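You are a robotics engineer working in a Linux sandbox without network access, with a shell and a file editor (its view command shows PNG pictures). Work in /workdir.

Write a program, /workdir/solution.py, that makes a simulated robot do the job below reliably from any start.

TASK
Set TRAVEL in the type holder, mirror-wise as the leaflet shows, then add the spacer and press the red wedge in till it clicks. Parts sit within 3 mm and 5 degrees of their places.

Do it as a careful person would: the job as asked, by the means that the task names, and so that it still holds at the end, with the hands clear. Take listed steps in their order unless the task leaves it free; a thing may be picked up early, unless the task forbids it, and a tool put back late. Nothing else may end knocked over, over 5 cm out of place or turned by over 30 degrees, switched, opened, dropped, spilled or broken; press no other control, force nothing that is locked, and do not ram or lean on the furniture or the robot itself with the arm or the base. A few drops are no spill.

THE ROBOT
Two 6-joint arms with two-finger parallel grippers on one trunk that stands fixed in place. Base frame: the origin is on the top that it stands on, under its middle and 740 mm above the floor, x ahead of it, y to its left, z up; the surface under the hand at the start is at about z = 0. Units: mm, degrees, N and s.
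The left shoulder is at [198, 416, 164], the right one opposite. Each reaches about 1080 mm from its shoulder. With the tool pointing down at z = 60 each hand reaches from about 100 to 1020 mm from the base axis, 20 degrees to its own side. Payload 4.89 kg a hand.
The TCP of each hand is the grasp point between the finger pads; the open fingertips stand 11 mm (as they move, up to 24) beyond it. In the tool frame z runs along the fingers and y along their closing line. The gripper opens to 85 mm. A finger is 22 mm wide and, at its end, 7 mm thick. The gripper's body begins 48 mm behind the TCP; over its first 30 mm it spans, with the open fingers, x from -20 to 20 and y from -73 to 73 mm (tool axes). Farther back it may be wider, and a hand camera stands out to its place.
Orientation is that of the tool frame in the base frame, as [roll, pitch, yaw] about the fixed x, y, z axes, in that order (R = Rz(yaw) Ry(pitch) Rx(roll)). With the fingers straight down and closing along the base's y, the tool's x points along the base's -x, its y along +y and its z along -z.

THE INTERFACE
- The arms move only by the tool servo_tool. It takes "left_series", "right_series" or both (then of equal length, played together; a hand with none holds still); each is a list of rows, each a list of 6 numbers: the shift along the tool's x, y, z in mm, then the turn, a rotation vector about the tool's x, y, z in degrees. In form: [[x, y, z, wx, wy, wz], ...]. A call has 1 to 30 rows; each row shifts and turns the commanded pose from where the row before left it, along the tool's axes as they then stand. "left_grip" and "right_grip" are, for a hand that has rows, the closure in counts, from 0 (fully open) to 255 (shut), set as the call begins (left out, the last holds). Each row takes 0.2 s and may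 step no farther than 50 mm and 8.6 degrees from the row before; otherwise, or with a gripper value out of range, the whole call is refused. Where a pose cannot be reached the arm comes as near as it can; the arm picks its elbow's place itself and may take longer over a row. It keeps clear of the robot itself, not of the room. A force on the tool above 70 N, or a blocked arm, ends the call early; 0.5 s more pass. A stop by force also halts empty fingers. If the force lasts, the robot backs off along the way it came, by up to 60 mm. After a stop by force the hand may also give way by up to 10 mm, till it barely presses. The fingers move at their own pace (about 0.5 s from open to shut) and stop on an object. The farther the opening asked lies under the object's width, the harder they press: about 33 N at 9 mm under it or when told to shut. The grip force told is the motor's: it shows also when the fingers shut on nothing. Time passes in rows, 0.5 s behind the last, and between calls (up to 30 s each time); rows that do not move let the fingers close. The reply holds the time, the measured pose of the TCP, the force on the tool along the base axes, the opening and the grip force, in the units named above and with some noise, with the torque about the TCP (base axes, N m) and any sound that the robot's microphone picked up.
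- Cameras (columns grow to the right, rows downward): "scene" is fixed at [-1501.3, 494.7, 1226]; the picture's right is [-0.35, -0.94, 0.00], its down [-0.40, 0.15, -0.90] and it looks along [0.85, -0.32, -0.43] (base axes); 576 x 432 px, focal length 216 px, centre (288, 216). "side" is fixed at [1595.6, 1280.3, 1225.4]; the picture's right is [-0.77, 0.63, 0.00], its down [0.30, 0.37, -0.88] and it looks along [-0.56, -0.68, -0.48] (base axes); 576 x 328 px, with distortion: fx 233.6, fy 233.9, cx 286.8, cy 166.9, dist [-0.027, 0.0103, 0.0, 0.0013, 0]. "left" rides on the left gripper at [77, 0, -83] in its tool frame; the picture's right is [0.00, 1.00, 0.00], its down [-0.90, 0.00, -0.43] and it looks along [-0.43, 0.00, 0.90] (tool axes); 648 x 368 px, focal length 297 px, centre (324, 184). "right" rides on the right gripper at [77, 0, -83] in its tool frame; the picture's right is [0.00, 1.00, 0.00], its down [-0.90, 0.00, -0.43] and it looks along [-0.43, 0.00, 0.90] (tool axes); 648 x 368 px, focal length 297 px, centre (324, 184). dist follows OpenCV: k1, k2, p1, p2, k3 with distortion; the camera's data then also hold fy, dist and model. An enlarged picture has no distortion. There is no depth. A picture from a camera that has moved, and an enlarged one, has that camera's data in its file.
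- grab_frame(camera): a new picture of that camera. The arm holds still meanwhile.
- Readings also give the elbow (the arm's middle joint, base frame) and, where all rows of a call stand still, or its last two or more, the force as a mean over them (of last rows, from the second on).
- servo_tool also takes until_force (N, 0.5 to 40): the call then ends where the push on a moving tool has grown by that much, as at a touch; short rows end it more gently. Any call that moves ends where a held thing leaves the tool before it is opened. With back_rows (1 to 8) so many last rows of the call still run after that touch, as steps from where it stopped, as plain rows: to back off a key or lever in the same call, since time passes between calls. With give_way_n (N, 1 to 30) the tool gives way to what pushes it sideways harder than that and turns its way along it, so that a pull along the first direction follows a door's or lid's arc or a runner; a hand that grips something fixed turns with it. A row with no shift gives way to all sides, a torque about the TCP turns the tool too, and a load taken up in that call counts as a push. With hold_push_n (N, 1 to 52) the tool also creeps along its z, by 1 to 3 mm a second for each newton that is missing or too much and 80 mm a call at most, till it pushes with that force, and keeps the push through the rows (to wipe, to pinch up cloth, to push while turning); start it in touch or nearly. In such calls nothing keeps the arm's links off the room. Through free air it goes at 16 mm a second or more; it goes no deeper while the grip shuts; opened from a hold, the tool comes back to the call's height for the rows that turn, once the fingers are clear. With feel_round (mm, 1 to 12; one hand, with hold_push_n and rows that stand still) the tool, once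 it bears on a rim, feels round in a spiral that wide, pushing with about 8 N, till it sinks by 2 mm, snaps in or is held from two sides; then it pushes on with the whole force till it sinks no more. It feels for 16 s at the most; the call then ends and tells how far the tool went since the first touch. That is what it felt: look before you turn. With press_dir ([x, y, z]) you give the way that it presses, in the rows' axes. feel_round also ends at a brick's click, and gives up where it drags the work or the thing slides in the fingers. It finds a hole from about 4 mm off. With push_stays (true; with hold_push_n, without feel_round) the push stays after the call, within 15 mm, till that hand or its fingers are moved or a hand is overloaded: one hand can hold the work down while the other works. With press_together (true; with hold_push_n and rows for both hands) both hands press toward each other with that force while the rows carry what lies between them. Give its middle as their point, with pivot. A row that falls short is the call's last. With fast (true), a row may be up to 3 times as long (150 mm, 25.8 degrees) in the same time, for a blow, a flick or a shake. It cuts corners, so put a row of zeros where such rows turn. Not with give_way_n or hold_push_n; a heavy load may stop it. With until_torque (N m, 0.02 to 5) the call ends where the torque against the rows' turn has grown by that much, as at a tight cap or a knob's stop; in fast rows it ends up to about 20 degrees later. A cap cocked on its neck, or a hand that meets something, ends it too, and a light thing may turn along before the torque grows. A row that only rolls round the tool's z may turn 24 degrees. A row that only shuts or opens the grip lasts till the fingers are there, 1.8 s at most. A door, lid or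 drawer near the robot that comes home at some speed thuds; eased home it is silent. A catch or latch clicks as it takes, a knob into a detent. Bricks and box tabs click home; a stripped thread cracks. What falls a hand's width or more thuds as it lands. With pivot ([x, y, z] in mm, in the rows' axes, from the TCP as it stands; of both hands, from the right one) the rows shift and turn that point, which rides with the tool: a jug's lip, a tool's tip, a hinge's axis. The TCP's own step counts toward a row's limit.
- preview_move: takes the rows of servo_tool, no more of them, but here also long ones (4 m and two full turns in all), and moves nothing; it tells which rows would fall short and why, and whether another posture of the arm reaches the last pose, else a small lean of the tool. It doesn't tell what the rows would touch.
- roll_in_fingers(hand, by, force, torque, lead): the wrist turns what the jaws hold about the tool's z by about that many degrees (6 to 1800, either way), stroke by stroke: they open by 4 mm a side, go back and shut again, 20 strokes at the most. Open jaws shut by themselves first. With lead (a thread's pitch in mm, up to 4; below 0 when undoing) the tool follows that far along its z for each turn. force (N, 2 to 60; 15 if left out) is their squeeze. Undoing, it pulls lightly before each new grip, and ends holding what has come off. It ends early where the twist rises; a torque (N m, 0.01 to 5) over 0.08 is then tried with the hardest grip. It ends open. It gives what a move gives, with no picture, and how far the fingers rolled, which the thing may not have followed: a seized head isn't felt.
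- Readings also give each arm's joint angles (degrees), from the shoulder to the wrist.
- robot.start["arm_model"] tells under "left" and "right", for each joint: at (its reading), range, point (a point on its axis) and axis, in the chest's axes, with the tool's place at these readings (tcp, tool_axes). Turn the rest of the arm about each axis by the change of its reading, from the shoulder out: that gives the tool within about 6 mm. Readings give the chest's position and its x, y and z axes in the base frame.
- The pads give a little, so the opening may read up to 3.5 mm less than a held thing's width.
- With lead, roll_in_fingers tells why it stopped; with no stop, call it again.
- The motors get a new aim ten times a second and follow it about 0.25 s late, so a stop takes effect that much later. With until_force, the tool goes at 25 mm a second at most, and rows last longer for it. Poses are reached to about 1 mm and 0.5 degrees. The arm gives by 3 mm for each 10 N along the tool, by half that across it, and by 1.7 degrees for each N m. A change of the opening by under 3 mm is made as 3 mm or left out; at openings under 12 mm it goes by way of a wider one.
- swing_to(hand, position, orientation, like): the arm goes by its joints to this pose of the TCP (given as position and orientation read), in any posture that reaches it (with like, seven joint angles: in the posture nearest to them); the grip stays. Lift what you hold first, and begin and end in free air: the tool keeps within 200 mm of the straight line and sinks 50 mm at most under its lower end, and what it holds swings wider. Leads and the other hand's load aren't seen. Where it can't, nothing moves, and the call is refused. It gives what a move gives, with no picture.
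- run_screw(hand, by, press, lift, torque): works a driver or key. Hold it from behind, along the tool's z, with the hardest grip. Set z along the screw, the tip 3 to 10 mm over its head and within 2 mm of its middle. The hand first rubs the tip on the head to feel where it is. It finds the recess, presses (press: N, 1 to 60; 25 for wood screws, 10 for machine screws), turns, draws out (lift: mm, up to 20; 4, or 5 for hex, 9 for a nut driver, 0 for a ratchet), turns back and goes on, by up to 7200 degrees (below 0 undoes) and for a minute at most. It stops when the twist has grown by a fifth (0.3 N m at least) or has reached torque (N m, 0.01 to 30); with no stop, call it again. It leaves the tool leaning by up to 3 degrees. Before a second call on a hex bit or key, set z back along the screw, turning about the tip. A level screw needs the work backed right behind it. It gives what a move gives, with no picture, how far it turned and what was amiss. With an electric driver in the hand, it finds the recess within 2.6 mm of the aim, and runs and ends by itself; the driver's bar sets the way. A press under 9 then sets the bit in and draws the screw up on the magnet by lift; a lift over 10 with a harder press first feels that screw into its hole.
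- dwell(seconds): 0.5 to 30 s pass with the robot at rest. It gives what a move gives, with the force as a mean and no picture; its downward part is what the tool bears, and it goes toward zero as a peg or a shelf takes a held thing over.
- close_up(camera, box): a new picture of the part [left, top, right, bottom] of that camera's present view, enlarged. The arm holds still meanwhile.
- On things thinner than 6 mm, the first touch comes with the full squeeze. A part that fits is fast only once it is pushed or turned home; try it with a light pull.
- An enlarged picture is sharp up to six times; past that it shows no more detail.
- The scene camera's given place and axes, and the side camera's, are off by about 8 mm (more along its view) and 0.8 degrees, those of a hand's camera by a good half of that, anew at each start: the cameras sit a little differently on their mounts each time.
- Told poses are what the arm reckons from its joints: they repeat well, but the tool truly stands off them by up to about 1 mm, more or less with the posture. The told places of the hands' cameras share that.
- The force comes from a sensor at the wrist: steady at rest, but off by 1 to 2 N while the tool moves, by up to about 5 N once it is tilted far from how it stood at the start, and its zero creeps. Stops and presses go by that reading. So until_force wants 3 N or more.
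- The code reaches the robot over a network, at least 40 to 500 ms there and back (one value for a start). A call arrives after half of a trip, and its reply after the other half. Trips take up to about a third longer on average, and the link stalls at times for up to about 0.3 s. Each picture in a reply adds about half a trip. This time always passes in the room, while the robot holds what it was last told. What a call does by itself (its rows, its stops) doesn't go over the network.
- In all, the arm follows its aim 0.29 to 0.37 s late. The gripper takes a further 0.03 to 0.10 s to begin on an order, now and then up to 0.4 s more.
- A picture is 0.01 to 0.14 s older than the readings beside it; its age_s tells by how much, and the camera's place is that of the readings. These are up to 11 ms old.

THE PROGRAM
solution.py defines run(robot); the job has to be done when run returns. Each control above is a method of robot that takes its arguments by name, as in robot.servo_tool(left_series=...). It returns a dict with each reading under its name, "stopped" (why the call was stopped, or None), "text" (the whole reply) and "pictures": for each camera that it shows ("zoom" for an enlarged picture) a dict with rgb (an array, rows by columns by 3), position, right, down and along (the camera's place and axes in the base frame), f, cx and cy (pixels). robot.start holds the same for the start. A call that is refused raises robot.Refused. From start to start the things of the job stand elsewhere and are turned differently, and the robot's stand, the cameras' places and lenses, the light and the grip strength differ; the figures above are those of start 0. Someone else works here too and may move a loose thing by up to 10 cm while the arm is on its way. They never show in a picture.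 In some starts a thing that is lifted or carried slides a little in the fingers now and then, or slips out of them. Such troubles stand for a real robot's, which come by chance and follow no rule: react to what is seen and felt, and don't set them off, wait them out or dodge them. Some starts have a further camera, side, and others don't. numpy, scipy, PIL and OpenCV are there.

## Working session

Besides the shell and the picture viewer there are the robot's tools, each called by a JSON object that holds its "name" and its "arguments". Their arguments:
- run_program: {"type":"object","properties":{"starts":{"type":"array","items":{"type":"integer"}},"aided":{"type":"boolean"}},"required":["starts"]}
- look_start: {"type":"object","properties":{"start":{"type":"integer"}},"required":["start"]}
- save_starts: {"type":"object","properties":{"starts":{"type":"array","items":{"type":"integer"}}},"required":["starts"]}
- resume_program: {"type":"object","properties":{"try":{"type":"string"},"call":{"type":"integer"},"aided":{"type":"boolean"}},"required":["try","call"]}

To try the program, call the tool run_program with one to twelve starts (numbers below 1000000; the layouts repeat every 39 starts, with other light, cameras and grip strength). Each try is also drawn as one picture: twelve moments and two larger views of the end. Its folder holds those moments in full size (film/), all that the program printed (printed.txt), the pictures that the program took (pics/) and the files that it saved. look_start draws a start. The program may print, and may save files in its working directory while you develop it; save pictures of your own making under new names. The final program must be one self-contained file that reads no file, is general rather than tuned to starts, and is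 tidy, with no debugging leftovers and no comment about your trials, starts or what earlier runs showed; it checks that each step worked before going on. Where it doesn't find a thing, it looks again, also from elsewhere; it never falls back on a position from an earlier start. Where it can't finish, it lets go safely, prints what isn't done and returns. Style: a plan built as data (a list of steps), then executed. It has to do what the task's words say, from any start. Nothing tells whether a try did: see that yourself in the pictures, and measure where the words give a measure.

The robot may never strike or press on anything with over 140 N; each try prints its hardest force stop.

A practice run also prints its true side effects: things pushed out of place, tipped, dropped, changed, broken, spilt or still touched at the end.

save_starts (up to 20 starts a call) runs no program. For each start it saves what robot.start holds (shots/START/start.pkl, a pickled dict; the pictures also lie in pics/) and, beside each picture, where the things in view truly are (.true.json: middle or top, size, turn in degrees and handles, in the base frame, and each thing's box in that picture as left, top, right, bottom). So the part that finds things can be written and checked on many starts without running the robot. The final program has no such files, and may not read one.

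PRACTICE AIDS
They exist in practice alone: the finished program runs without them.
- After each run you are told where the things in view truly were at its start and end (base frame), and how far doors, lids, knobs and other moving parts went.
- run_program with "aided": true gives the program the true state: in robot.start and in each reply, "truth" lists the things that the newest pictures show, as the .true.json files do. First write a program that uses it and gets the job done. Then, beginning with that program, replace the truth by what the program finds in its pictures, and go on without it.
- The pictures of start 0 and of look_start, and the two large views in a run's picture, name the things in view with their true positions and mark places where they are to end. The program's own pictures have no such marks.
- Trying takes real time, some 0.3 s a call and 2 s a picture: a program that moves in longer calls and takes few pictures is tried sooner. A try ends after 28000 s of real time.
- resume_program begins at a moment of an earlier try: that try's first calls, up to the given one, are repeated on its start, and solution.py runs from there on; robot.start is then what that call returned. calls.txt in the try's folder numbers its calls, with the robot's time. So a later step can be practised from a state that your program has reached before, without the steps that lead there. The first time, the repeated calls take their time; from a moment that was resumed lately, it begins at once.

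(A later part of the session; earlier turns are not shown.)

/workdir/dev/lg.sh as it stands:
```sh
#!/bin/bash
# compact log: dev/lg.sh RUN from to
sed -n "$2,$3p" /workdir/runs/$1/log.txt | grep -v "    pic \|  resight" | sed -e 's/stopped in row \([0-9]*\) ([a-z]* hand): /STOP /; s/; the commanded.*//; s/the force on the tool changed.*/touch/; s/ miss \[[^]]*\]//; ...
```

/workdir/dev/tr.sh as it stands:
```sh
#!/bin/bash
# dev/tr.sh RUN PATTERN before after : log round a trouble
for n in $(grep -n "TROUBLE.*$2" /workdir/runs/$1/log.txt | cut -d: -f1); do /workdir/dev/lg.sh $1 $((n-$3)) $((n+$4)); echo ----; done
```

{"name": "run_program", "arguments": {"starts": [17,18,20,21,22,25,26,28,29,30,31,33], "aided": true}}

```text
start 17: the program ran to its end; ended at 526 s after 263 calls; force stops 0; side effects: none; picture: runs/031_start17/film.png
truly, at the start (base frame, mm): brass letter t type middle [370.0, 487.0, 17.0], turned -138.0 degrees; brass letter r type middle [306.0, 370.0, 17.0], turned 42.0 degrees; brass letter a type middle [428.0, 423.0, 17.0], turned 42.0 degrees; brass letter v type middle [339.0, 459.0, 17.0], turned -138.0 degrees; brass letter e type middle [397.0, 395.0, 17.0], turned -138.0 degrees; brass letter l type middle [399.0, 455.0, 17.0], turned -48.0 degrees; brass letter n type middle [368.0, 427.0, 17.0], turned -138.0 degrees; brass letter p type middle [337.0, 399.0, 17.0], turned -138.0 degrees; brass letter f type middle [366.0, 367.0, 17.0], turned -138.0 degrees; brass letter w type middle [308.0, 430.0, 17.0], turned 42.0 degrees; type case middle [352.0, 413.0, 6.0], turned -138.0 degrees; brass letter k type middle [335.0, 338.0, 17.0], turned -48.0 degrees; foil stamp leaflet middle [455.0, 16.0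, 133.0], turned -139.0 degrees
truly, at the end (base frame, mm): brass letter t type middle [219.0, 120.0, 38.0], turned -135.0 degrees; brass letter r type middle [230.0, 131.0, 38.0], turned -135.0 degrees; brass letter a type middle [242.0, 143.0, 38.0], turned -135.0 degrees; brass letter v type middle [253.0, 154.0, 38.0], turned -135.0 degrees; brass letter e type middle [264.0, 165.0, 38.0], turned -135.0 degrees; brass letter l type middle [275.0, 176.0, 38.0], turned -135.0 degrees; steel spacer middle [284.0, 185.0, 36.0], turned -135.0 degrees; red locking wedge middle [294.0, 195.0, 37.0], turned -135.0 degrees; brass letter k type middle [335.0, 338.0, 17.0], turned -48.0 degrees; foil stamp leaflet middle [455.0, 16.0, 133.0], turned -139.0 degrees; brass letter f type middle [366.0, 367.0, 17.0], turned -138.0 degrees; brass letter y type middle [277.0, 402.0, 17.0], turned -138.0 degrees; brass letter p type middle [337.0, 399.0, 17.0], turned -138.0 degrees; brass letter w type middle [308.0, 430.0, 17.0], turned 42.0 degrees; type case middle [352.0, 413.0, 6.0], turned -138.0 degrees; brass letter n type middle [368.0, 427.0, 17.0], turned -138.0 degrees
TRAVEL is set and the wedge has clicked in.
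75 pics 438s swing 5

start 18: the program ran to its end; ended at 757 s after 329 calls; force stops 0; side effects: none; picture: runs/031_start18/film.png
truly, at the start (base frame, mm): brass letter t type middle [305.0, 596.0, 17.0], turned -75.0 degrees; brass letter r type middle [380.0, 486.0, 17.0], turned 105.0 degrees; brass letter a type middle [388.0, 619.0, 17.0], turned 105.0 degrees; brass letter v type middle [316.0, 556.0, 17.0], turned -75.0 degrees; brass letter e type middle [399.0, 579.0, 17.0], turned -75.0 degrees; brass letter l type middle [347.0, 608.0, 17.0], turned 15.0 degrees; red locking wedge middle [427.0, 152.0, 4.0], turned 52.0 degrees; passport cover middle [410.0, 35.0, 5.0], turned -94.0 degrees; foil order slip middle [535.0, 30.0, 0.0], turned -96.0 degrees; wooden palm middle [420.0, -213.0, 57.0], turned -90.0 degrees; palm block middle [420.0, -218.0, 15.0], turned -90.0 degrees; finger block middle [285.0, -185.0, 10.0], turned -90.0 degrees; foil stamp leaflet middle [601.0, 356.0, 133.0], turned -88.0 degrees
truly, at the end (base frame, mm): brass letter t type middle [320.0, 290.0, 38.0], turned -90.0 degrees; brass letter r type middle [320.0, 306.0, 38.0], turned -90.0 degrees; brass letter a type middle [320.0, 322.0, 38.0], turned -90.0 degrees; brass letter v type middle [320.0, 338.0, 38.0], turned -90.0 degrees; brass letter e type middle [320.0, 354.0, 38.0], turned -90.0 degrees; brass letter l type middle [320.0, 368.0, 38.0], turned -90.0 degrees; steel spacer middle [320.0, 381.0, 36.0], turned -90.0 degrees; red locking wedge middle [320.0, 396.0, 37.0], turned -89.0 degrees; brass letter y type middle [339.0, 475.0, 17.0], turned -75.0 degrees; brass letter w type middle [328.0, 515.0, 17.0], turned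 105.0 degrees; brass letter k type middle [422.0, 498.0, 17.0], turned 15.0 degrees; brass letter p type middle [369.0, 527.0, 17.0], turned -75.0 degrees; brass letter f type middle [411.0, 538.0, 17.0], turned -75.0 degrees; type case middle [364.0, 547.0, 6.0], turned -75.0 degrees; brass letter n type middle [358.0, 567.0, 17.0], turned -75.0 degrees; foil stamp leaflet middle [601.0, 356.0, 133.0], turned -88.0 degrees
set the E: the fingers are 3.9 mm apart: the part is not squarely between them
TRAVEL is set and the wedge has clicked in.
104 pics 585s swing 180

start 20: the program ran to its end; ended at 2626 s after 1126 calls; force stops 0; side effects: none; picture: runs/031_start20/film.png
truly, at the start (base frame, mm): brass letter t type middle [437.0, 370.0, 17.0], turned -112.0 degrees; brass letter r type middle [429.0, 237.0, 17.0], turned 68.0 degrees; brass letter a type middle [516.0, 338.0, 17.0], turned 68.0 degrees; brass letter v type middle [421.0, 331.0, 17.0], turned -112.0 degrees; brass letter e type middle [500.0, 299.0, 17.0], turned -112.0 degrees; brass letter l type middle [477.0, 354.0, 17.0], turned -22.0 degrees; brass letter n type middle [461.0, 315.0, 17.0], turned -112.0 degrees; brass letter w type middle [405.0, 293.0, 17.0], turned 68.0 degrees; brass letter p type middle [445.0, 276.0, 17.0], turned -112.0 degrees; type case middle [453.0, 296.0, 6.0], turned -112.0 degrees; brass letter y type middle [389.0, 254.0, 17.0], turned -112.0 degrees; brass letter f type middle [484.0, 260.0, 17.0], turned -112.0 degrees; brass letter k type middle [468.0, 221.0, 17.0], turned -22.0 degrees; foil stamp leaflet middle [483.0, -24.0, 133.0], turned -135.0 degrees
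truly, at the end (base frame, mm): brass letter l type middle [477.0, 354.0, 17.0], turned -22.0 degrees; brass letter y type middle [389.0, 254.0, 17.0], turned -112.0 degrees; brass letter k type middle [468.0, 221.0, 17.0], turned -22.0 degrees; brass letter w type middle [405.0, 293.0, 17.0], turned 68.0 degrees; brass letter p type middle [445.0, 276.0, 17.0], turned -112.0 degrees; brass letter f type middle [484.0, 260.0, 17.0], turned -112.0 degrees; type case middle [453.0, 296.0, 6.0], turned -112.0 degrees; brass letter n type middle [461.0, 315.0, 17.0], turned -112.0 degrees; foil stamp leaflet middle [483.0, -24.0, 133.0], turned -135.0 degrees
set the T: stopped in row 6 (left hand): the held thing left the tool; the commanded pose is now the measured one
set the E: it did not stay as it was put
set the E: the E is not to be seen
set the E: the E is not to be seen
set the E: the E is not to be seen
Not done: set the E; set the L; set the spacer; check the word and the spacer; set the wedge; press the wedge in till it clicks; check the locked holder
651 pics 2024s swing 5

start 21: the program ran to its end; ended at 530 s after 241 calls; force stops 0; side effects: none; picture: runs/031_start21/film.png
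truly, at the start (base frame, mm): brass letter t type middle [513.0, 351.0, 17.0], turned -164.0 degrees; brass letter r type middle [404.0, 275.0, 17.0], turned 16.0 degrees; brass letter a type middle [538.0, 269.0, 17.0], turned 16.0 degrees; brass letter v type middle [473.0, 339.0, 17.0], turned -164.0 degrees; brass letter e type middle [497.0, 257.0, 17.0], turned -164.0 degrees; brass letter l type middle [525.0, 310.0, 17.0], turned -74.0 degrees; red locking wedge middle [232.0, 48.0, 4.0], turned -81.0 degrees; brass letter w type middle [433.0, 328.0, 17.0], turned 16.0 degrees; brass letter y type middle [392.0, 316.0, 17.0], turned -164.0 degrees; brass letter n type middle [485.0, 298.0, 17.0], turned -164.0 degrees; brass letter p type middle [445.0, 286.0, 17.0], turned -164.0 degrees; type case middle [465.0, 292.0, 6.0], turned -164.0 degrees; brass letter f type middle [457.0, 245.0, 17.0], turned -164.0 degrees; brass letter k type middle [417.0, 233.0, 17.0], turned -74.0 degrees; foil stamp leaflet middle [488.0, -27.0, 133.0], turned -134.0 degrees
truly, at the end (base frame, mm): brass letter t type middle [219.0, 120.0, 38.0], turned -135.0 degrees; brass letter r type middle [230.0, 131.0, 38.0], turned -135.0 degrees; brass letter a type middle [242.0, 143.0, 38.0], turned -135.0 degrees; brass letter v type middle [253.0, 155.0, 38.0], turned -135.0 degrees; brass letter e type middle [264.0, 165.0, 38.0], turned -135.0 degrees; brass letter l type middle [275.0, 175.0, 38.0], turned -135.0 degrees; steel spacer middle [284.0, 185.0, 36.0], turned 45.0 degrees; red locking wedge middle [294.0, 195.0, 37.0], turned -135.0 degrees; brass letter k type middle [417.0, 233.0, 17.0], turned -74.0 degrees; brass letter y type middle [392.0, 316.0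, 17.0], turned -164.0 degrees; brass letter f type middle [457.0, 245.0, 17.0], turned -164.0 degrees; brass letter p type middle [445.0, 286.0, 17.0], turned -164.0 degrees; brass letter w type middle [433.0, 328.0, 17.0], turned 16.0 degrees; type case middle [465.0, 292.0, 6.0], turned -164.0 degrees; foil stamp leaflet middle [488.0, -27.0, 133.0], turned -134.0 degrees; brass letter n type middle [485.0, 298.0, 17.0], turned -164.0 degrees
TRAVEL is set and the wedge has clicked in.
75 pics 435s swing 5

start 22: the program ran to its end; ended at 683 s after 362 calls; force stops 0; side effects: none; picture: runs/031_start22/film.png
truly, at the start (base frame, mm): brass letter t type middle [217.0, 599.0, 17.0], turned -57.0 degrees; brass letter r type middle [322.0, 517.0, 17.0], turned 123.0 degrees; brass letter a type middle [290.0, 646.0, 17.0], turned 123.0 degrees; brass letter v type middle [240.0, 564.0, 17.0], turned -57.0 degrees; brass letter e type middle [312.0, 611.0, 17.0], turned -57.0 degrees; brass letter l type middle [254.0, 623.0, 17.0], turned 33.0 degrees; foil order slip middle [485.0, 30.0, 0.0], turned -96.0 degrees; passport cover middle [360.0, 35.0, 5.0], turned -94.0 degrees; wooden palm middle [370.0, -213.0, 57.0], turned -90.0 degrees; palm block middle [370.0, -218.0, 15.0], turned -90.0 degrees; long wooden finger middle [235.0, -231.0, 56.0], turned -90.0 degrees; finger block middle [235.0, -185.0, 10.0], turned -90.0 degrees; foil stamp leaflet middle [566.0, 405.0, 133.0], turned -91.0 degrees
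truly, at the end (base frame, mm): brass letter t type middle [270.0, 290.0, 38.0], turned -90.0 degrees; brass letter r type middle [270.0, 306.0, 38.0], turned -90.0 degrees; brass letter a type middle [270.0, 322.0, 38.0], turned -90.0 degrees; brass letter v type middle [270.0, 338.0, 38.0], turned -90.0 degrees; brass letter e type middle [270.0, 354.0, 38.0], turned -90.0 degrees; brass letter l type middle [270.0, 368.0, 38.0], turned -90.0 degrees; steel spacer middle [270.0, 381.0, 36.0], turned -90.0 degrees; red locking wedge middle [270.0, 396.0, 37.0], turned -90.0 degrees; brass letter y type middle [286.0, 494.0, 17.0], turned -57.0 degrees; brass letter w type middle [263.0, 529.0, 17.0], turned 123.0 degrees; brass letter p type middle [299.0, 552.0, 17.0], turned -57.0 degrees; brass letter k type middle [358.0, 540.0, 17.0], turned 33.0 degrees; type case middle [288.0, 570.0, 6.0], turned -57.0 degrees; brass letter f type middle [335.0, 576.0, 17.0], turned -57.0 degrees; brass letter n type middle [276.0, 588.0, 17.0], turned -57.0 degrees; foil stamp leaflet middle [566.0, 405.0, 133.0], turned -91.0 degrees
set the V: the arm cannot get there
set the V: stopped in row 14 (left hand): the held thing left the tool; the commanded pose is now the measured one
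TRAVEL is set and the wedge has clicked in.
110 pics 555s swing 180

start 25: the program ran to its end; ended at 802 s after 402 calls; force stops 0; side effects: none; picture: runs/031_start25/film.png
truly, at the start (base frame, mm): brass letter t type middle [164.0, 627.0, 17.0], turned -75.0 degrees; brass letter r type middle [238.0, 516.0, 17.0], turned 105.0 degrees; brass letter a type middle [247.0, 649.0, 17.0], turned 105.0 degrees; brass letter v type middle [175.0, 587.0, 17.0], turned -75.0 degrees; brass letter e type middle [258.0, 609.0, 17.0], turned -75.0 degrees; brass letter l type middle [206.0, 638.0, 17.0], turned 15.0 degrees; foil order slip middle [485.0, 80.0, 0.0], turned -96.0 degrees; passport cover middle [360.0, 85.0, 5.0], turned -94.0 degrees; brass letter n type middle [216.0, 598.0, 17.0], turned -75.0 degrees; brass letter f type middle [269.0, 568.0, 17.0], turned -75.0 degrees; type case middle [222.0, 577.0, 6.0], turned -75.0 degrees; brass letter p type middle [227.0, 557.0, 17.0], turned -75.0 degrees; brass letter k type middle [280.0, 527.0, 17.0], turned 15.0 degrees; brass letter w type middle [186.0, 546.0, 17.0], turned 105.0 degrees; wooden thumb middle [235.0, -39.0, 44.0], turned -90.0 degrees; wooden palm middle [370.0, -163.0, 57.0], turned -90.0 degrees
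truly, at the end (base frame, mm): brass letter t type middle [270.0, 340.0, 38.0], turned -90.0 degrees; brass letter r type middle [270.0, 356.0, 38.0], turned -90.0 degrees; brass letter a type middle [270.0, 372.0, 38.0], turned -90.0 degrees; brass letter v type middle [270.0, 388.0, 38.0], turned -90.0 degrees; brass letter e type middle [270.0, 404.0, 38.0], turned -90.0 degrees; brass letter l type middle [270.0, 418.0, 38.0], turned -90.0 degrees; steel spacer middle [270.0, 431.0, 36.0], turned 90.0 degrees; red locking wedge middle [270.0, 446.0, 37.0], turned -90.0 degrees; brass letter k type middle [280.0, 527.0, 17.0], turned 15.0 degrees; brass letter y type middle [197.0, 505.0, 17.0], turned -75.0 degrees; brass letter p type middle [227.0, 557.0, 17.0], turned -75.0 degrees; brass letter f type middle [269.0, 568.0, 17.0], turned -75.0 degrees; brass letter w type middle [186.0, 546.0, 17.0], turned 105.0 degrees; foil stamp leaflet middle [511.0, 394.0, 133.0], turned -84.0 degrees; type case middle [222.0, 577.0, 6.0], turned -75.0 degrees; brass letter n type middle [216.0, 598.0, 17.0], turned -75.0 degrees
set the T: the arm cannot get there
set the T: the arm cannot get there
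TRAVEL is set and the wedge has clicked in.
106 pics 617s swing 180

start 26: the program ran to its end; ended at 813 s after 362 calls; force stops 0; side effects: none; picture: runs/031_start26/film.png
truly, at the start (base frame, mm): brass letter t type middle [215.0, 632.0, 17.0], turned -83.0 degrees; brass letter r type middle [273.0, 512.0, 17.0], turned 97.0 degrees; brass letter a type middle [300.0, 642.0, 17.0], turned 97.0 degrees; brass letter v type middle [220.0, 590.0, 17.0], turned -83.0 degrees; brass letter e type middle [306.0, 601.0, 17.0], turned -83.0 degrees; brass letter l type middle [258.0, 637.0, 17.0], turned 7.0 degrees; foil order slip middle [485.0, 80.0, 0.0], turned -96.0 degrees; passport cover middle [360.0, 85.0, 5.0], turned -94.0 degrees; wooden palm middle [370.0, -163.0, 57.0], turned -90.0 degrees; foil stamp leaflet middle [486.0, 403.0, 133.0], turned -86.0 degrees; palm block middle [370.0, -168.0, 15.0], turned -90.0 degrees; brass letter n type middle [263.0, 595.0, 17.0], turned -83.0 degrees; finger block middle [235.0, -135.0, 10.0], turned -90.0 degrees; type case middle [266.0, 574.0, 6.0], turned -83.0 degrees; brass letter p type middle [268.0, 554.0, 17.0], turned -83.0 degrees; brass letter w type middle [225.0, 548.0, 17.0], turned 97.0 degrees
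truly, at the end (base frame, mm): brass letter t type middle [270.0, 340.0, 38.0], turned -90.0 degrees; brass letter r type middle [270.0, 356.0, 38.0], turned -90.0 degrees; brass letter a type middle [270.0, 372.0, 38.0], turned -90.0 degrees; brass letter v type middle [270.0, 388.0, 38.0], turned -90.0 degrees; brass letter e type middle [270.0, 404.0, 38.0], turned -90.0 degrees; brass letter l type middle [270.0, 418.0, 38.0], turned -90.0 degrees; steel spacer middle [270.0, 431.0, 36.0], turned -90.0 degrees; red locking wedge middle [270.0, 446.0, 37.0], turned -90.0 degrees; brass letter y type middle [231.0, 507.0, 17.0], turned -83.0 degrees; brass letter k type middle [316.0, 517.0, 17.0], turned 7.0 degrees; foil stamp leaflet middle [486.0, 403.0, 133.0], turned -86.0 degrees; brass letter p type middle [268.0, 554.0, 17.0], turned -83.0 degrees; brass letter w type middle [225.0, 548.0, 17.0], turned 97.0 degrees; brass letter f type middle [311.0, 559.0, 17.0], turned -83.0 degrees; type case middle [266.0, 574.0, 6.0], turned -83.0 degrees; brass letter n type middle [263.0, 595.0, 17.0], turned -83.0 degrees
set the V: it is no longer where it was
TRAVEL is set and the wedge has clicked in.
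114 pics 617s swing 180

start 28: the program ran to its end; ended at 489 s after 258 calls; force stops 0; side effects: none; picture: runs/031_start28/film.png
truly, at the start (base frame, mm): brass letter t type middle [346.0, 428.0, 17.0], turned -125.0 degrees; brass letter r type middle [310.0, 300.0, 17.0], turned 55.0 degrees; brass letter a type middle [417.0, 379.0, 17.0], turned 55.0 degrees; brass letter v type middle [322.0, 393.0, 17.0], turned -125.0 degrees; brass letter e type middle [393.0, 344.0, 17.0], turned -125.0 degrees; brass letter l type middle [382.0, 403.0, 17.0], turned -35.0 degrees; brass letter n type middle [358.0, 369.0, 17.0], turned -125.0 degrees; brass letter w type middle [299.0, 359.0, 17.0], turned 55.0 degrees; brass letter p type middle [334.0, 334.0, 17.0], turned -125.0 degrees; type case middle [346.0, 352.0, 6.0], turned -125.0 degrees; brass letter y type middle [275.0, 324.0, 17.0], turned -125.0 degrees; brass letter f type middle [369.0, 310.0, 17.0], turned -125.0 degrees; brass letter k type middle [345.0, 275.0, 17.0], turned -35.0 degrees; foil stamp leaflet middle [526.0, 24.0, 133.0], turned -135.0 degrees
truly, at the end (base frame, mm): brass letter t type middle [219.0, 120.0, 38.0], turned -135.0 degrees; brass letter r type middle [230.0, 131.0, 38.0], turned -135.0 degrees; brass letter a type middle [242.0, 143.0, 38.0], turned -135.0 degrees; brass letter v type middle [253.0, 155.0, 38.0], turned -135.0 degrees; brass letter e type middle [264.0, 165.0, 38.0], turned -135.0 degrees; brass letter l type middle [275.0, 175.0, 38.0], turned -135.0 degrees; steel spacer middle [284.0, 185.0, 36.0], turned 45.0 degrees; red locking wedge middle [294.0, 195.0, 37.0], turned -135.0 degrees; brass letter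 k type middle [345.0, 275.0, 17.0], turned -35.0 degrees; brass letter y type middle [275.0, 324.0, 17.0], turned -125.0 degrees; brass letter f type middle [369.0, 310.0, 17.0], turned -125.0 degrees; brass letter p type middle [334.0, 334.0, 17.0], turned -125.0 degrees; brass letter w type middle [299.0, 359.0, 17.0], turned 55.0 degrees; type case middle [346.0, 352.0, 6.0], turned -125.0 degrees; brass letter n type middle [358.0, 369.0, 17.0], turned -125.0 degrees; foil stamp leaflet middle [526.0, 24.0, 133.0], turned -135.0 degrees
TRAVEL is set and the wedge has clicked in.
76 pics 418s swing 5

start 29: the program ran to its end; ended at 776 s after 351 calls; force stops 0; side effects: none; picture: runs/031_start29/film.png
truly, at the start (base frame, mm): brass letter t type middle [252.0, 665.0, 17.0], turned -59.0 degrees; brass letter r type middle [353.0, 579.0, 17.0], turned 121.0 degrees; brass letter a type middle [325.0, 710.0, 17.0], turned 121.0 degrees; brass letter v type middle [273.0, 629.0, 17.0], turned -59.0 degrees; brass letter e type middle [347.0, 674.0, 17.0], turned -59.0 degrees; brass letter l type middle [288.0, 687.0, 17.0], turned 31.0 degrees; passport cover middle [360.0, 85.0, 5.0], turned -94.0 degrees; wooden palm middle [370.0, -163.0, 57.0], turned -90.0 degrees; foil order slip middle [485.0, 80.0, 0.0], turned -96.0 degrees; brass letter n type middle [310.0, 651.0, 17.0], turned -59.0 degrees; type case middle [321.0, 633.0, 6.0], turned -59.0 degrees; brass letter f type middle [368.0, 638.0, 17.0], turned -59.0 degrees; brass letter p type middle [332.0, 615.0, 17.0], turned -59.0 degrees; palm block middle [370.0, -168.0, 15.0], turned -90.0 degrees; brass letter w type middle [295.0, 593.0, 17.0], turned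 121.0 degrees; finger block middle [235.0, -135.0, 10.0], turned -90.0 degrees
truly, at the end (base frame, mm): brass letter t type middle [270.0, 340.0, 38.0], turned -90.0 degrees; brass letter r type middle [270.0, 356.0, 38.0], turned -90.0 degrees; brass letter a type middle [270.0, 372.0, 38.0], turned -90.0 degrees; brass letter v type middle [270.0, 388.0, 38.0], turned -90.0 degrees; brass letter e type middle [270.0, 404.0, 38.0], turned -90.0 degrees; brass letter l type middle [270.0, 418.0, 38.0], turned -90.0 degrees; steel spacer middle [270.0, 431.0, 36.0], turned -90.0 degrees; red locking wedge middle [270.0, 446.0, 37.0], turned -90.0 degrees; brass letter y type middle [316.0, 557.0, 17.0], turned -59.0 degrees; brass letter w type middle [295.0, 593.0, 17.0], turned 121.0 degrees; brass letter p type middle [332.0, 615.0, 17.0], turned -59.0 degrees; brass letter k type middle [390.0, 602.0, 17.0], turned 31.0 degrees; foil stamp leaflet middle [558.0, 373.0, 133.0], turned -91.0 degrees; type case middle [321.0, 633.0, 6.0], turned -59.0 degrees; brass letter f type middle [369.0, 638.0, 17.0], turned -59.0 degrees; brass letter n type middle [310.0, 651.0, 17.0], turned -59.0 degrees
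set the R: the arm cannot get there
TRAVEL is set and the wedge has clicked in.
92 pics 584s swing 180

start 30: the program ran to its end; ended at 643 s after 295 calls; force stops 0; side effects: none; picture: runs/031_start30/film.png
truly, at the start (base frame, mm): brass letter t type middle [315.0, 539.0, 17.0], turned -82.0 degrees; brass letter r type middle [375.0, 420.0, 17.0], turned 98.0 degrees; brass letter a type middle [400.0, 551.0, 17.0], turned 98.0 degrees; brass letter v type middle [320.0, 497.0, 17.0], turned -82.0 degrees; brass letter e type middle [406.0, 509.0, 17.0], turned -82.0 degrees; brass letter l type middle [357.0, 545.0, 17.0], turned 8.0 degrees; passport cover middle [410.0, -15.0, 5.0], turned -94.0 degrees; foil order slip middle [535.0, -20.0, 0.0], turned -96.0 degrees; brass letter n type middle [363.0, 503.0, 17.0], turned -82.0 degrees; brass letter w type middle [326.0, 456.0, 17.0], turned 98.0 degrees; brass letter p type middle [369.0, 462.0, 17.0], turned -82.0 degrees; brass letter f type middle [411.0, 468.0, 17.0], turned -82.0 degrees; brass letter y type middle [332.0, 414.0, 17.0], turned -82.0 degrees; brass letter k type middle [417.0, 426.0, 17.0], turned 8.0 degrees; type case middle [366.0, 483.0, 6.0], turned -82.0 degrees; foil stamp leaflet middle [614.0, 286.0, 133.0], turned -90.0 degrees
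truly, at the end (base frame, mm): brass letter t type middle [320.0, 240.0, 38.0], turned -90.0 degrees; brass letter r type middle [320.0, 256.0, 38.0], turned -90.0 degrees; brass letter a type middle [320.0, 272.0, 38.0], turned -90.0 degrees; brass letter v type middle [320.0, 288.0, 38.0], turned -90.0 degrees; brass letter e type middle [320.0, 304.0, 38.0], turned -90.0 degrees; brass letter l type middle [320.0, 318.0, 38.0], turned -90.0 degrees; steel spacer middle [320.0, 331.0, 36.0], turned -90.0 degrees; red locking wedge middle [320.0, 346.0, 37.0], turned -91.0 degrees; brass letter y type middle [332.0, 414.0, 17.0], turned -82.0 degrees; brass letter k type middle [417.0, 426.0, 17.0], turned 8.0 degrees; brass letter w type middle [326.0, 456.0, 17.0], turned 98.0 degrees; brass letter p type middle [369.0, 462.0, 17.0], turned -82.0 degrees; brass letter f type middle [411.0, 468.0, 17.0], turned -82.0 degrees; type case middle [366.0, 483.0, 6.0], turned -82.0 degrees; brass letter n type middle [363.0, 503.0, 17.0], turned -82.0 degrees; foil stamp leaflet middle [614.0, 286.0, 133.0], turned -90.0 degrees
press the wedge in till it clicks: the wedge is no longer in its place
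TRAVEL is set and the wedge has clicked in.
101 pics 513s swing 180

start 31: the program ran to its end; ended at 535 s after 252 calls; force stops 0; side effects: none; picture: runs/031_start31/film.png
truly, at the start (base frame, mm): brass letter t type middle [458.0, 345.0, 17.0], turned -129.0 degrees; brass letter a type middle [524.0, 291.0, 17.0], turned 51.0 degrees; brass letter v type middle [431.0, 313.0, 17.0], turned -129.0 degrees; brass letter e type middle [498.0, 258.0, 17.0], turned -129.0 degrees; brass letter l type middle [491.0, 318.0, 17.0], turned -39.0 degrees; red locking wedge middle [251.0, 61.0, 4.0], turned 26.0 degrees; foil stamp leaflet middle [491.0, 3.0, 133.0], turned -134.0 degrees
truly, at the end (base frame, mm): brass letter t type middle [219.0, 120.0, 38.0], turned -135.0 degrees; brass letter r type middle [230.0, 131.0, 38.0], turned -135.0 degrees; brass letter a type middle [242.0, 143.0, 38.0], turned -135.0 degrees; brass letter v type middle [253.0, 155.0, 38.0], turned -135.0 degrees; brass letter e type middle [264.0, 165.0, 38.0], turned -135.0 degrees; brass letter l type middle [275.0, 175.0, 38.0], turned -135.0 degrees; steel spacer middle [284.0, 185.0, 36.0], turned -135.0 degrees; red locking wedge middle [294.0, 195.0, 37.0], turned -135.0 degrees; brass letter y type middle [378.0, 247.0, 17.0], turned -129.0 degrees; brass letter k type middle [445.0, 193.0, 17.0], turned -39.0 degrees; brass letter w type middle [405.0, 280.0, 17.0], turned 51.0 degrees; brass letter p type middle [438.0, 253.0, 17.0], turned -129.0 degrees; brass letter f type middle [471.0, 226.0, 17.0], turned -129.0 degrees; type case middle [451.0, 269.0, 6.0], turned -129.0 degrees; foil stamp leaflet middle [491.0, 3.0, 133.0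], turned -134.0 degrees; brass letter n type middle [464.0, 285.0, 17.0], turned -129.0 degrees
TRAVEL is set and the wedge has clicked in.
79 pics 432s swing 5

start 33: the program ran to its end; ended at 490 s after 240 calls; force stops 0; side effects: none; picture: runs/031_start33/film.png
truly, at the start (base frame, mm): brass letter t type middle [295.0, 539.0, 17.0], turned -52.0 degrees; brass letter r type middle [406.0, 466.0, 17.0], turned 128.0 degrees; brass letter a type middle [363.0, 592.0, 17.0], turned 128.0 degrees; brass letter v type middle [321.0, 506.0, 17.0], turned -52.0 degrees; brass letter e type middle [389.0, 559.0, 17.0], turned -52.0 degrees; brass letter l type middle [329.0, 566.0, 17.0], turned 38.0 degrees; red locking wedge middle [170.0, 82.0, 4.0], turned 59.0 degrees; brass letter n type middle [355.0, 532.0, 17.0], turned -52.0 degrees; brass letter w type middle [347.0, 473.0, 17.0], turned 128.0 degrees; brass letter p type middle [381.0, 499.0, 17.0], turned -52.0 degrees; brass letter y type middle [372.0, 440.0, 17.0], turned -52.0 degrees; brass letter f type middle [415.0, 526.0, 17.0], turned -52.0 degrees; passport cover middle [410.0, 35.0, 5.0], turned -94.0 degrees; wooden thumb middle [285.0, -89.0, 44.0], turned -90.0 degrees; type case middle [368.0, 516.0, 6.0], turned -52.0 degrees; brass letter k type middle [440.0, 492.0, 17.0], turned 38.0 degrees
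truly, at the end (base frame, mm): brass letter t type middle [320.0, 290.0, 38.0], turned -90.0 degrees; brass letter r type middle [320.0, 306.0, 38.0], turned -90.0 degrees; brass letter a type middle [320.0, 322.0, 38.0], turned -90.0 degrees; brass letter v type middle [320.0, 338.0, 38.0], turned -90.0 degrees; brass letter e type middle [320.0, 354.0, 38.0], turned -90.0 degrees; brass letter l type middle [320.0, 368.0, 38.0], turned -90.0 degrees; steel spacer middle [320.0, 381.0, 36.0], turned -90.0 degrees; red locking wedge middle [320.0, 396.0, 37.0], turned -90.0 degrees; brass letter y type middle [372.0, 440.0, 17.0], turned -52.0 degrees; brass letter w type middle [347.0, 473.0, 17.0], turned 128.0 degrees; brass letter p type middle [381.0, 499.0, 17.0], turned -52.0 degrees; brass letter k type middle [440.0, 492.0, 17.0], turned 38.0 degrees; type case middle [368.0, 516.0, 6.0], turned -52.0 degrees; brass letter n type middle [355.0, 532.0, 17.0], turned -52.0 degrees; brass letter f type middle [415.0, 526.0, 17.0], turned -52.0 degrees; foil stamp leaflet middle [619.0, 340.0, 133.0], turned -90.0 degrees
TRAVEL is set and the wedge has clicked in.
70 pics 390s swing 180
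```

```bash
cd /workdir; dev/tr.sh 031_start20 "did not stay" 28 50 | cut -c1-170
```

```text
 332.1 send left 3 -> [499.4 303.6 72.2][-179.7 0 67.6] F [-0.7 0.5 0.3] w 24.1 
 335.6 send left 6 {'uf': 5} -> [499.8 303.5 42.3][179.9 0.4 67.1] F [-0.8 0 0.2] w 24.1 
 336.6 send left 1 open 5.0 -> [499.6 303.4 42.6][179.6 0 67.1] F [-1.1 0.2 0.9] w 16.8 
 338.4 send left 6 -> [499.8 303.5 92.5][-179.8 0 67.6] F [-0.6 0 -0.7] w 16.8 
 338.4 insert E G([-4.2 0 37.2][180 0 180] w17 c0)
 341.0 send left 12 -> [268.8 171.3 99.4][179.9 0 45.4] F [-0.5 0.4 -0.3] w 16.8 slot [-5 0.09 36.15] 
 341.9 held pic75 E 0.76 [0.17 -2.62 0.11 -0 -0.44 0 ]
 341.9 rim 0.30 -25 [-0.84 -1.16 0 0 0 0.03]
 343.1 send left 2 -> [270.5 169.7 92.8][179.8 -0.5 45.4] F [-1.2 0 -0.6] w 16.8 slot [-5.12 -0.13 29.62] 
 345.2 send left 11 {'uf': 5} -> [270.8 169.7 74.3][179.7 -0.5 45.4] F [-0.4 0.3 0.7] w 16.8 slot [-5.33 0.14 11.11] STOP touch
 346.2 send left 2 -> [270.9 168.7 78.2][-179.8 -0.7 44.8] F [-0.8 0.5 -0.7] w 16.8 slot [-4.85 0.55 15.02] 
 347.4 send left 6 {'uf': 5} -> [271.1 168.9 74.4][-179.8 -0.7 44.9] F [-0.2 0.4 0.7] w 16.8 slot [-5.13 0.56 11.22] STOP touch
 348.5 send left 2 -> [269.7 169.3 78.9][-179.7 -0.3 45.4] F [-0.4 0.3 -0.2] w 16.8 slot [-4.14 -0.74 15.75] 
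 349.6 send left 6 {'uf': 5} -> [269 169.5 73.1][-180 -0.1 45.4] F [-1.1 0.8 0.2] w 16.8 slot [-3.66 -1.19 9.95] STOP touch
 350.5 send left 2 -> [272.3 168.7 77 ][-179.8 -0.7 44.9] F [-0.8 0.3 -0.4] w 16.8 slot [-5.83 1.55 13.82] 
 351.6 send left 6 {'uf': 5} -> [273.1 168.5 74.2][-179.9 -0.7 44.9] F [-0.7 0.1 0.9] w 16.8 slot [-6.25 2.33 11.02] STOP touch
 352.9 send left 2 -> [268.6 170 78.3][179.9 0 45.4] F [-0.4 0.1 -0.9] w 16.8 slot [-3.67 -1.76 15.16] 
 354.8 send left 6 {'uf': 5} -> [268.9 170.5 63.3][179.9 0 45.4] F [-0.6 0.1 0.5] w 16.8 slot [-4.24 -1.9 0.16] STOP touch
 355.6 send left 1 -> [268.9 170.6 63.8][179.9 0 45.4] F [-0.4 0 -0.4] w 16.8 slot [-4.31 -1.97 0.66] 
 357.1 send left 6 {'uf': 4} -> [266.6 168.7 63.4][179.9 -0.2 45.4] F [0.1 1 0 ] w 16.8 slot [-1.47 -2.26 0.24] STOP touch
 357.1 release E G([-4.2 2.6 37.1][180 -0.4 180 ] w17 c0) [262.3 164.7 26.1][0 0 -134.8]
 358.1 send left 1 open 24.0 -> [266.6 168.7 63.3][179.9 -0.2 45.3] F [-0.7 0.4 0.3] w 24.1 slot [-1.47 -2.27 0.14] 
 359.0 send left 4 -> [266.7 168.2 114.3][179.9 -0.2 45.3] F [-1 0.4 -0.6] w 24.1 
 359.7 confirms pic76 E Fit([263.4 165.5 26.1][0 0 -134.9] 0.49 -2) leg 0.19 False [-1.32 0.31 -0.01 0 0 -0.13]
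 359.7 lose E [262.28 164.74 26.07]
 359.7 TROUBLE set the E it did not stay as it was put
 359.7 STEP recover call 208
 359.7 recover 
 360.3 send left 1 -> [266.7 168.2 114 ][179.9 -0.2 45.3] F [-1.1 0.2 -0.9] w 24.1 
 360.3 STEP set the E call 209
 360.3 advance E
 360.3 find E [[262.28 164.74 10.07]]
 362.1 send left 11 -> [314.8 164.4 197.9][-180 -0.3 0 ] F [-0.9 -0.1 -0.1] w 24.1 
 362.8 send left 1 open 85.0 -> [314.8 164.4 197.8][180 -0.3 0.1] F [-0.9 0.2 -0.3] w 85.0 
 365.8 hints pic77 E -> [[0.52,[388.84 237.44 16.87]],[0.39,[405.93 272.65 16.87]],[0.23,[345.04 231.94 16.87]]]
 369.6 send left 30 open 85.0 -> [182.3 159.1 179.4][172.2 10.6 148.1] F [-0.3 0.1 0.3] w 85.0 
 370.9 send left 7 open 85.0 -> [159.6 165.1 176.1][-179.8 15.8 -179.9] F [-0.8 -0.4 0.6] w 85.0 
 372.6 hints pic80 E -> [[0.00,[455.28 190.5 16.87]]]
 376.5 send left 30 open 85.0 -> [255.1 153.6 140.3][179.7 -2.3 26.5] F [-1.2 0.1 0.1] w 85.0 
 377.7 send left 6 open 85.0 -> [273 155.7 133.8][179.9 0.2 0 ] F [-1 0 0] w 85.0 
 380.9 send left 20 open 85.0 -> [264 257.7 202.2][-180 15.8 90.1] F [-0.5 0.1 -0.4] w 85.0 
 385.0 send left 28 open 85.0 -> [160.5 155.6 202.8][-179.9 15.7 179.8] F [-0.3 0 0.3] w 85.0 
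 388.4 send left 17 open 85.0 -> [263.8 52.6 202 ][179.9 16.3 -90.1] F [-1.1 -0.1 0.6] w 85.0 
 389.4 new_things [[pic4,pic82],[pic6,pic83],[pic8,pic84],[pic10,pic85]] -> [[268.34 167.29 41.07]]
 389.4 inspect E [268.34 167.29 41.07]
 393.2 send left 30 open 85.0 -> [278.9 124 165 ][178.8 -6.9 113.7] F [-0.9 0.2 0.4] w 85.0 
 396.0 send left 22 open 85.0 -> [277.6 166.8 138.1][179.9 -0.2 0 ] F [-0.6 0.1 0.6] w 85.0 
 400.3 send left 20 open 85.0 -> [267.8 269.9 206.5][-179.9 15.9 90 ] F [-0.2 0.3 -0.5] w 85.0 
 405.7 send left 28 open 85.0 -> [165.8 166.9 207.1][-179.8 16 -179.9] F [-0.8 0.5 0 ] w 85.0 
 409.9 send left 17 open 85.0 -> [268.1 65.5 207.6][-179.8 15.9 -90.1] F [-1 0.1 0.3] w 85.0 
 417.7 inspect E [345.04 231.94 16.87]
 424.2 send left 30 open 85.0 -> [336 171 150][179.1 -6.1 122.2] F [-1 -0.3 0.5] w 85.0 
 427.0 send left 19 open 85.0 -> [352.8 237.1 114 ][-179.9 0.1 30 ] F [-1 0.1 0.3] w 85.0 
 432.1 send left 30 open 85.0 -> [374.2 248.8 209.4][180 -25.6 -149.9] F [-0.4 0.3 -0.3] w 85.0 
 435.0 send left 9 open 85.0 -> [256.5 181 183.3][-179.6 16 -149.7] F [-0.5 0.1 0.6] w 85.0 
----
```

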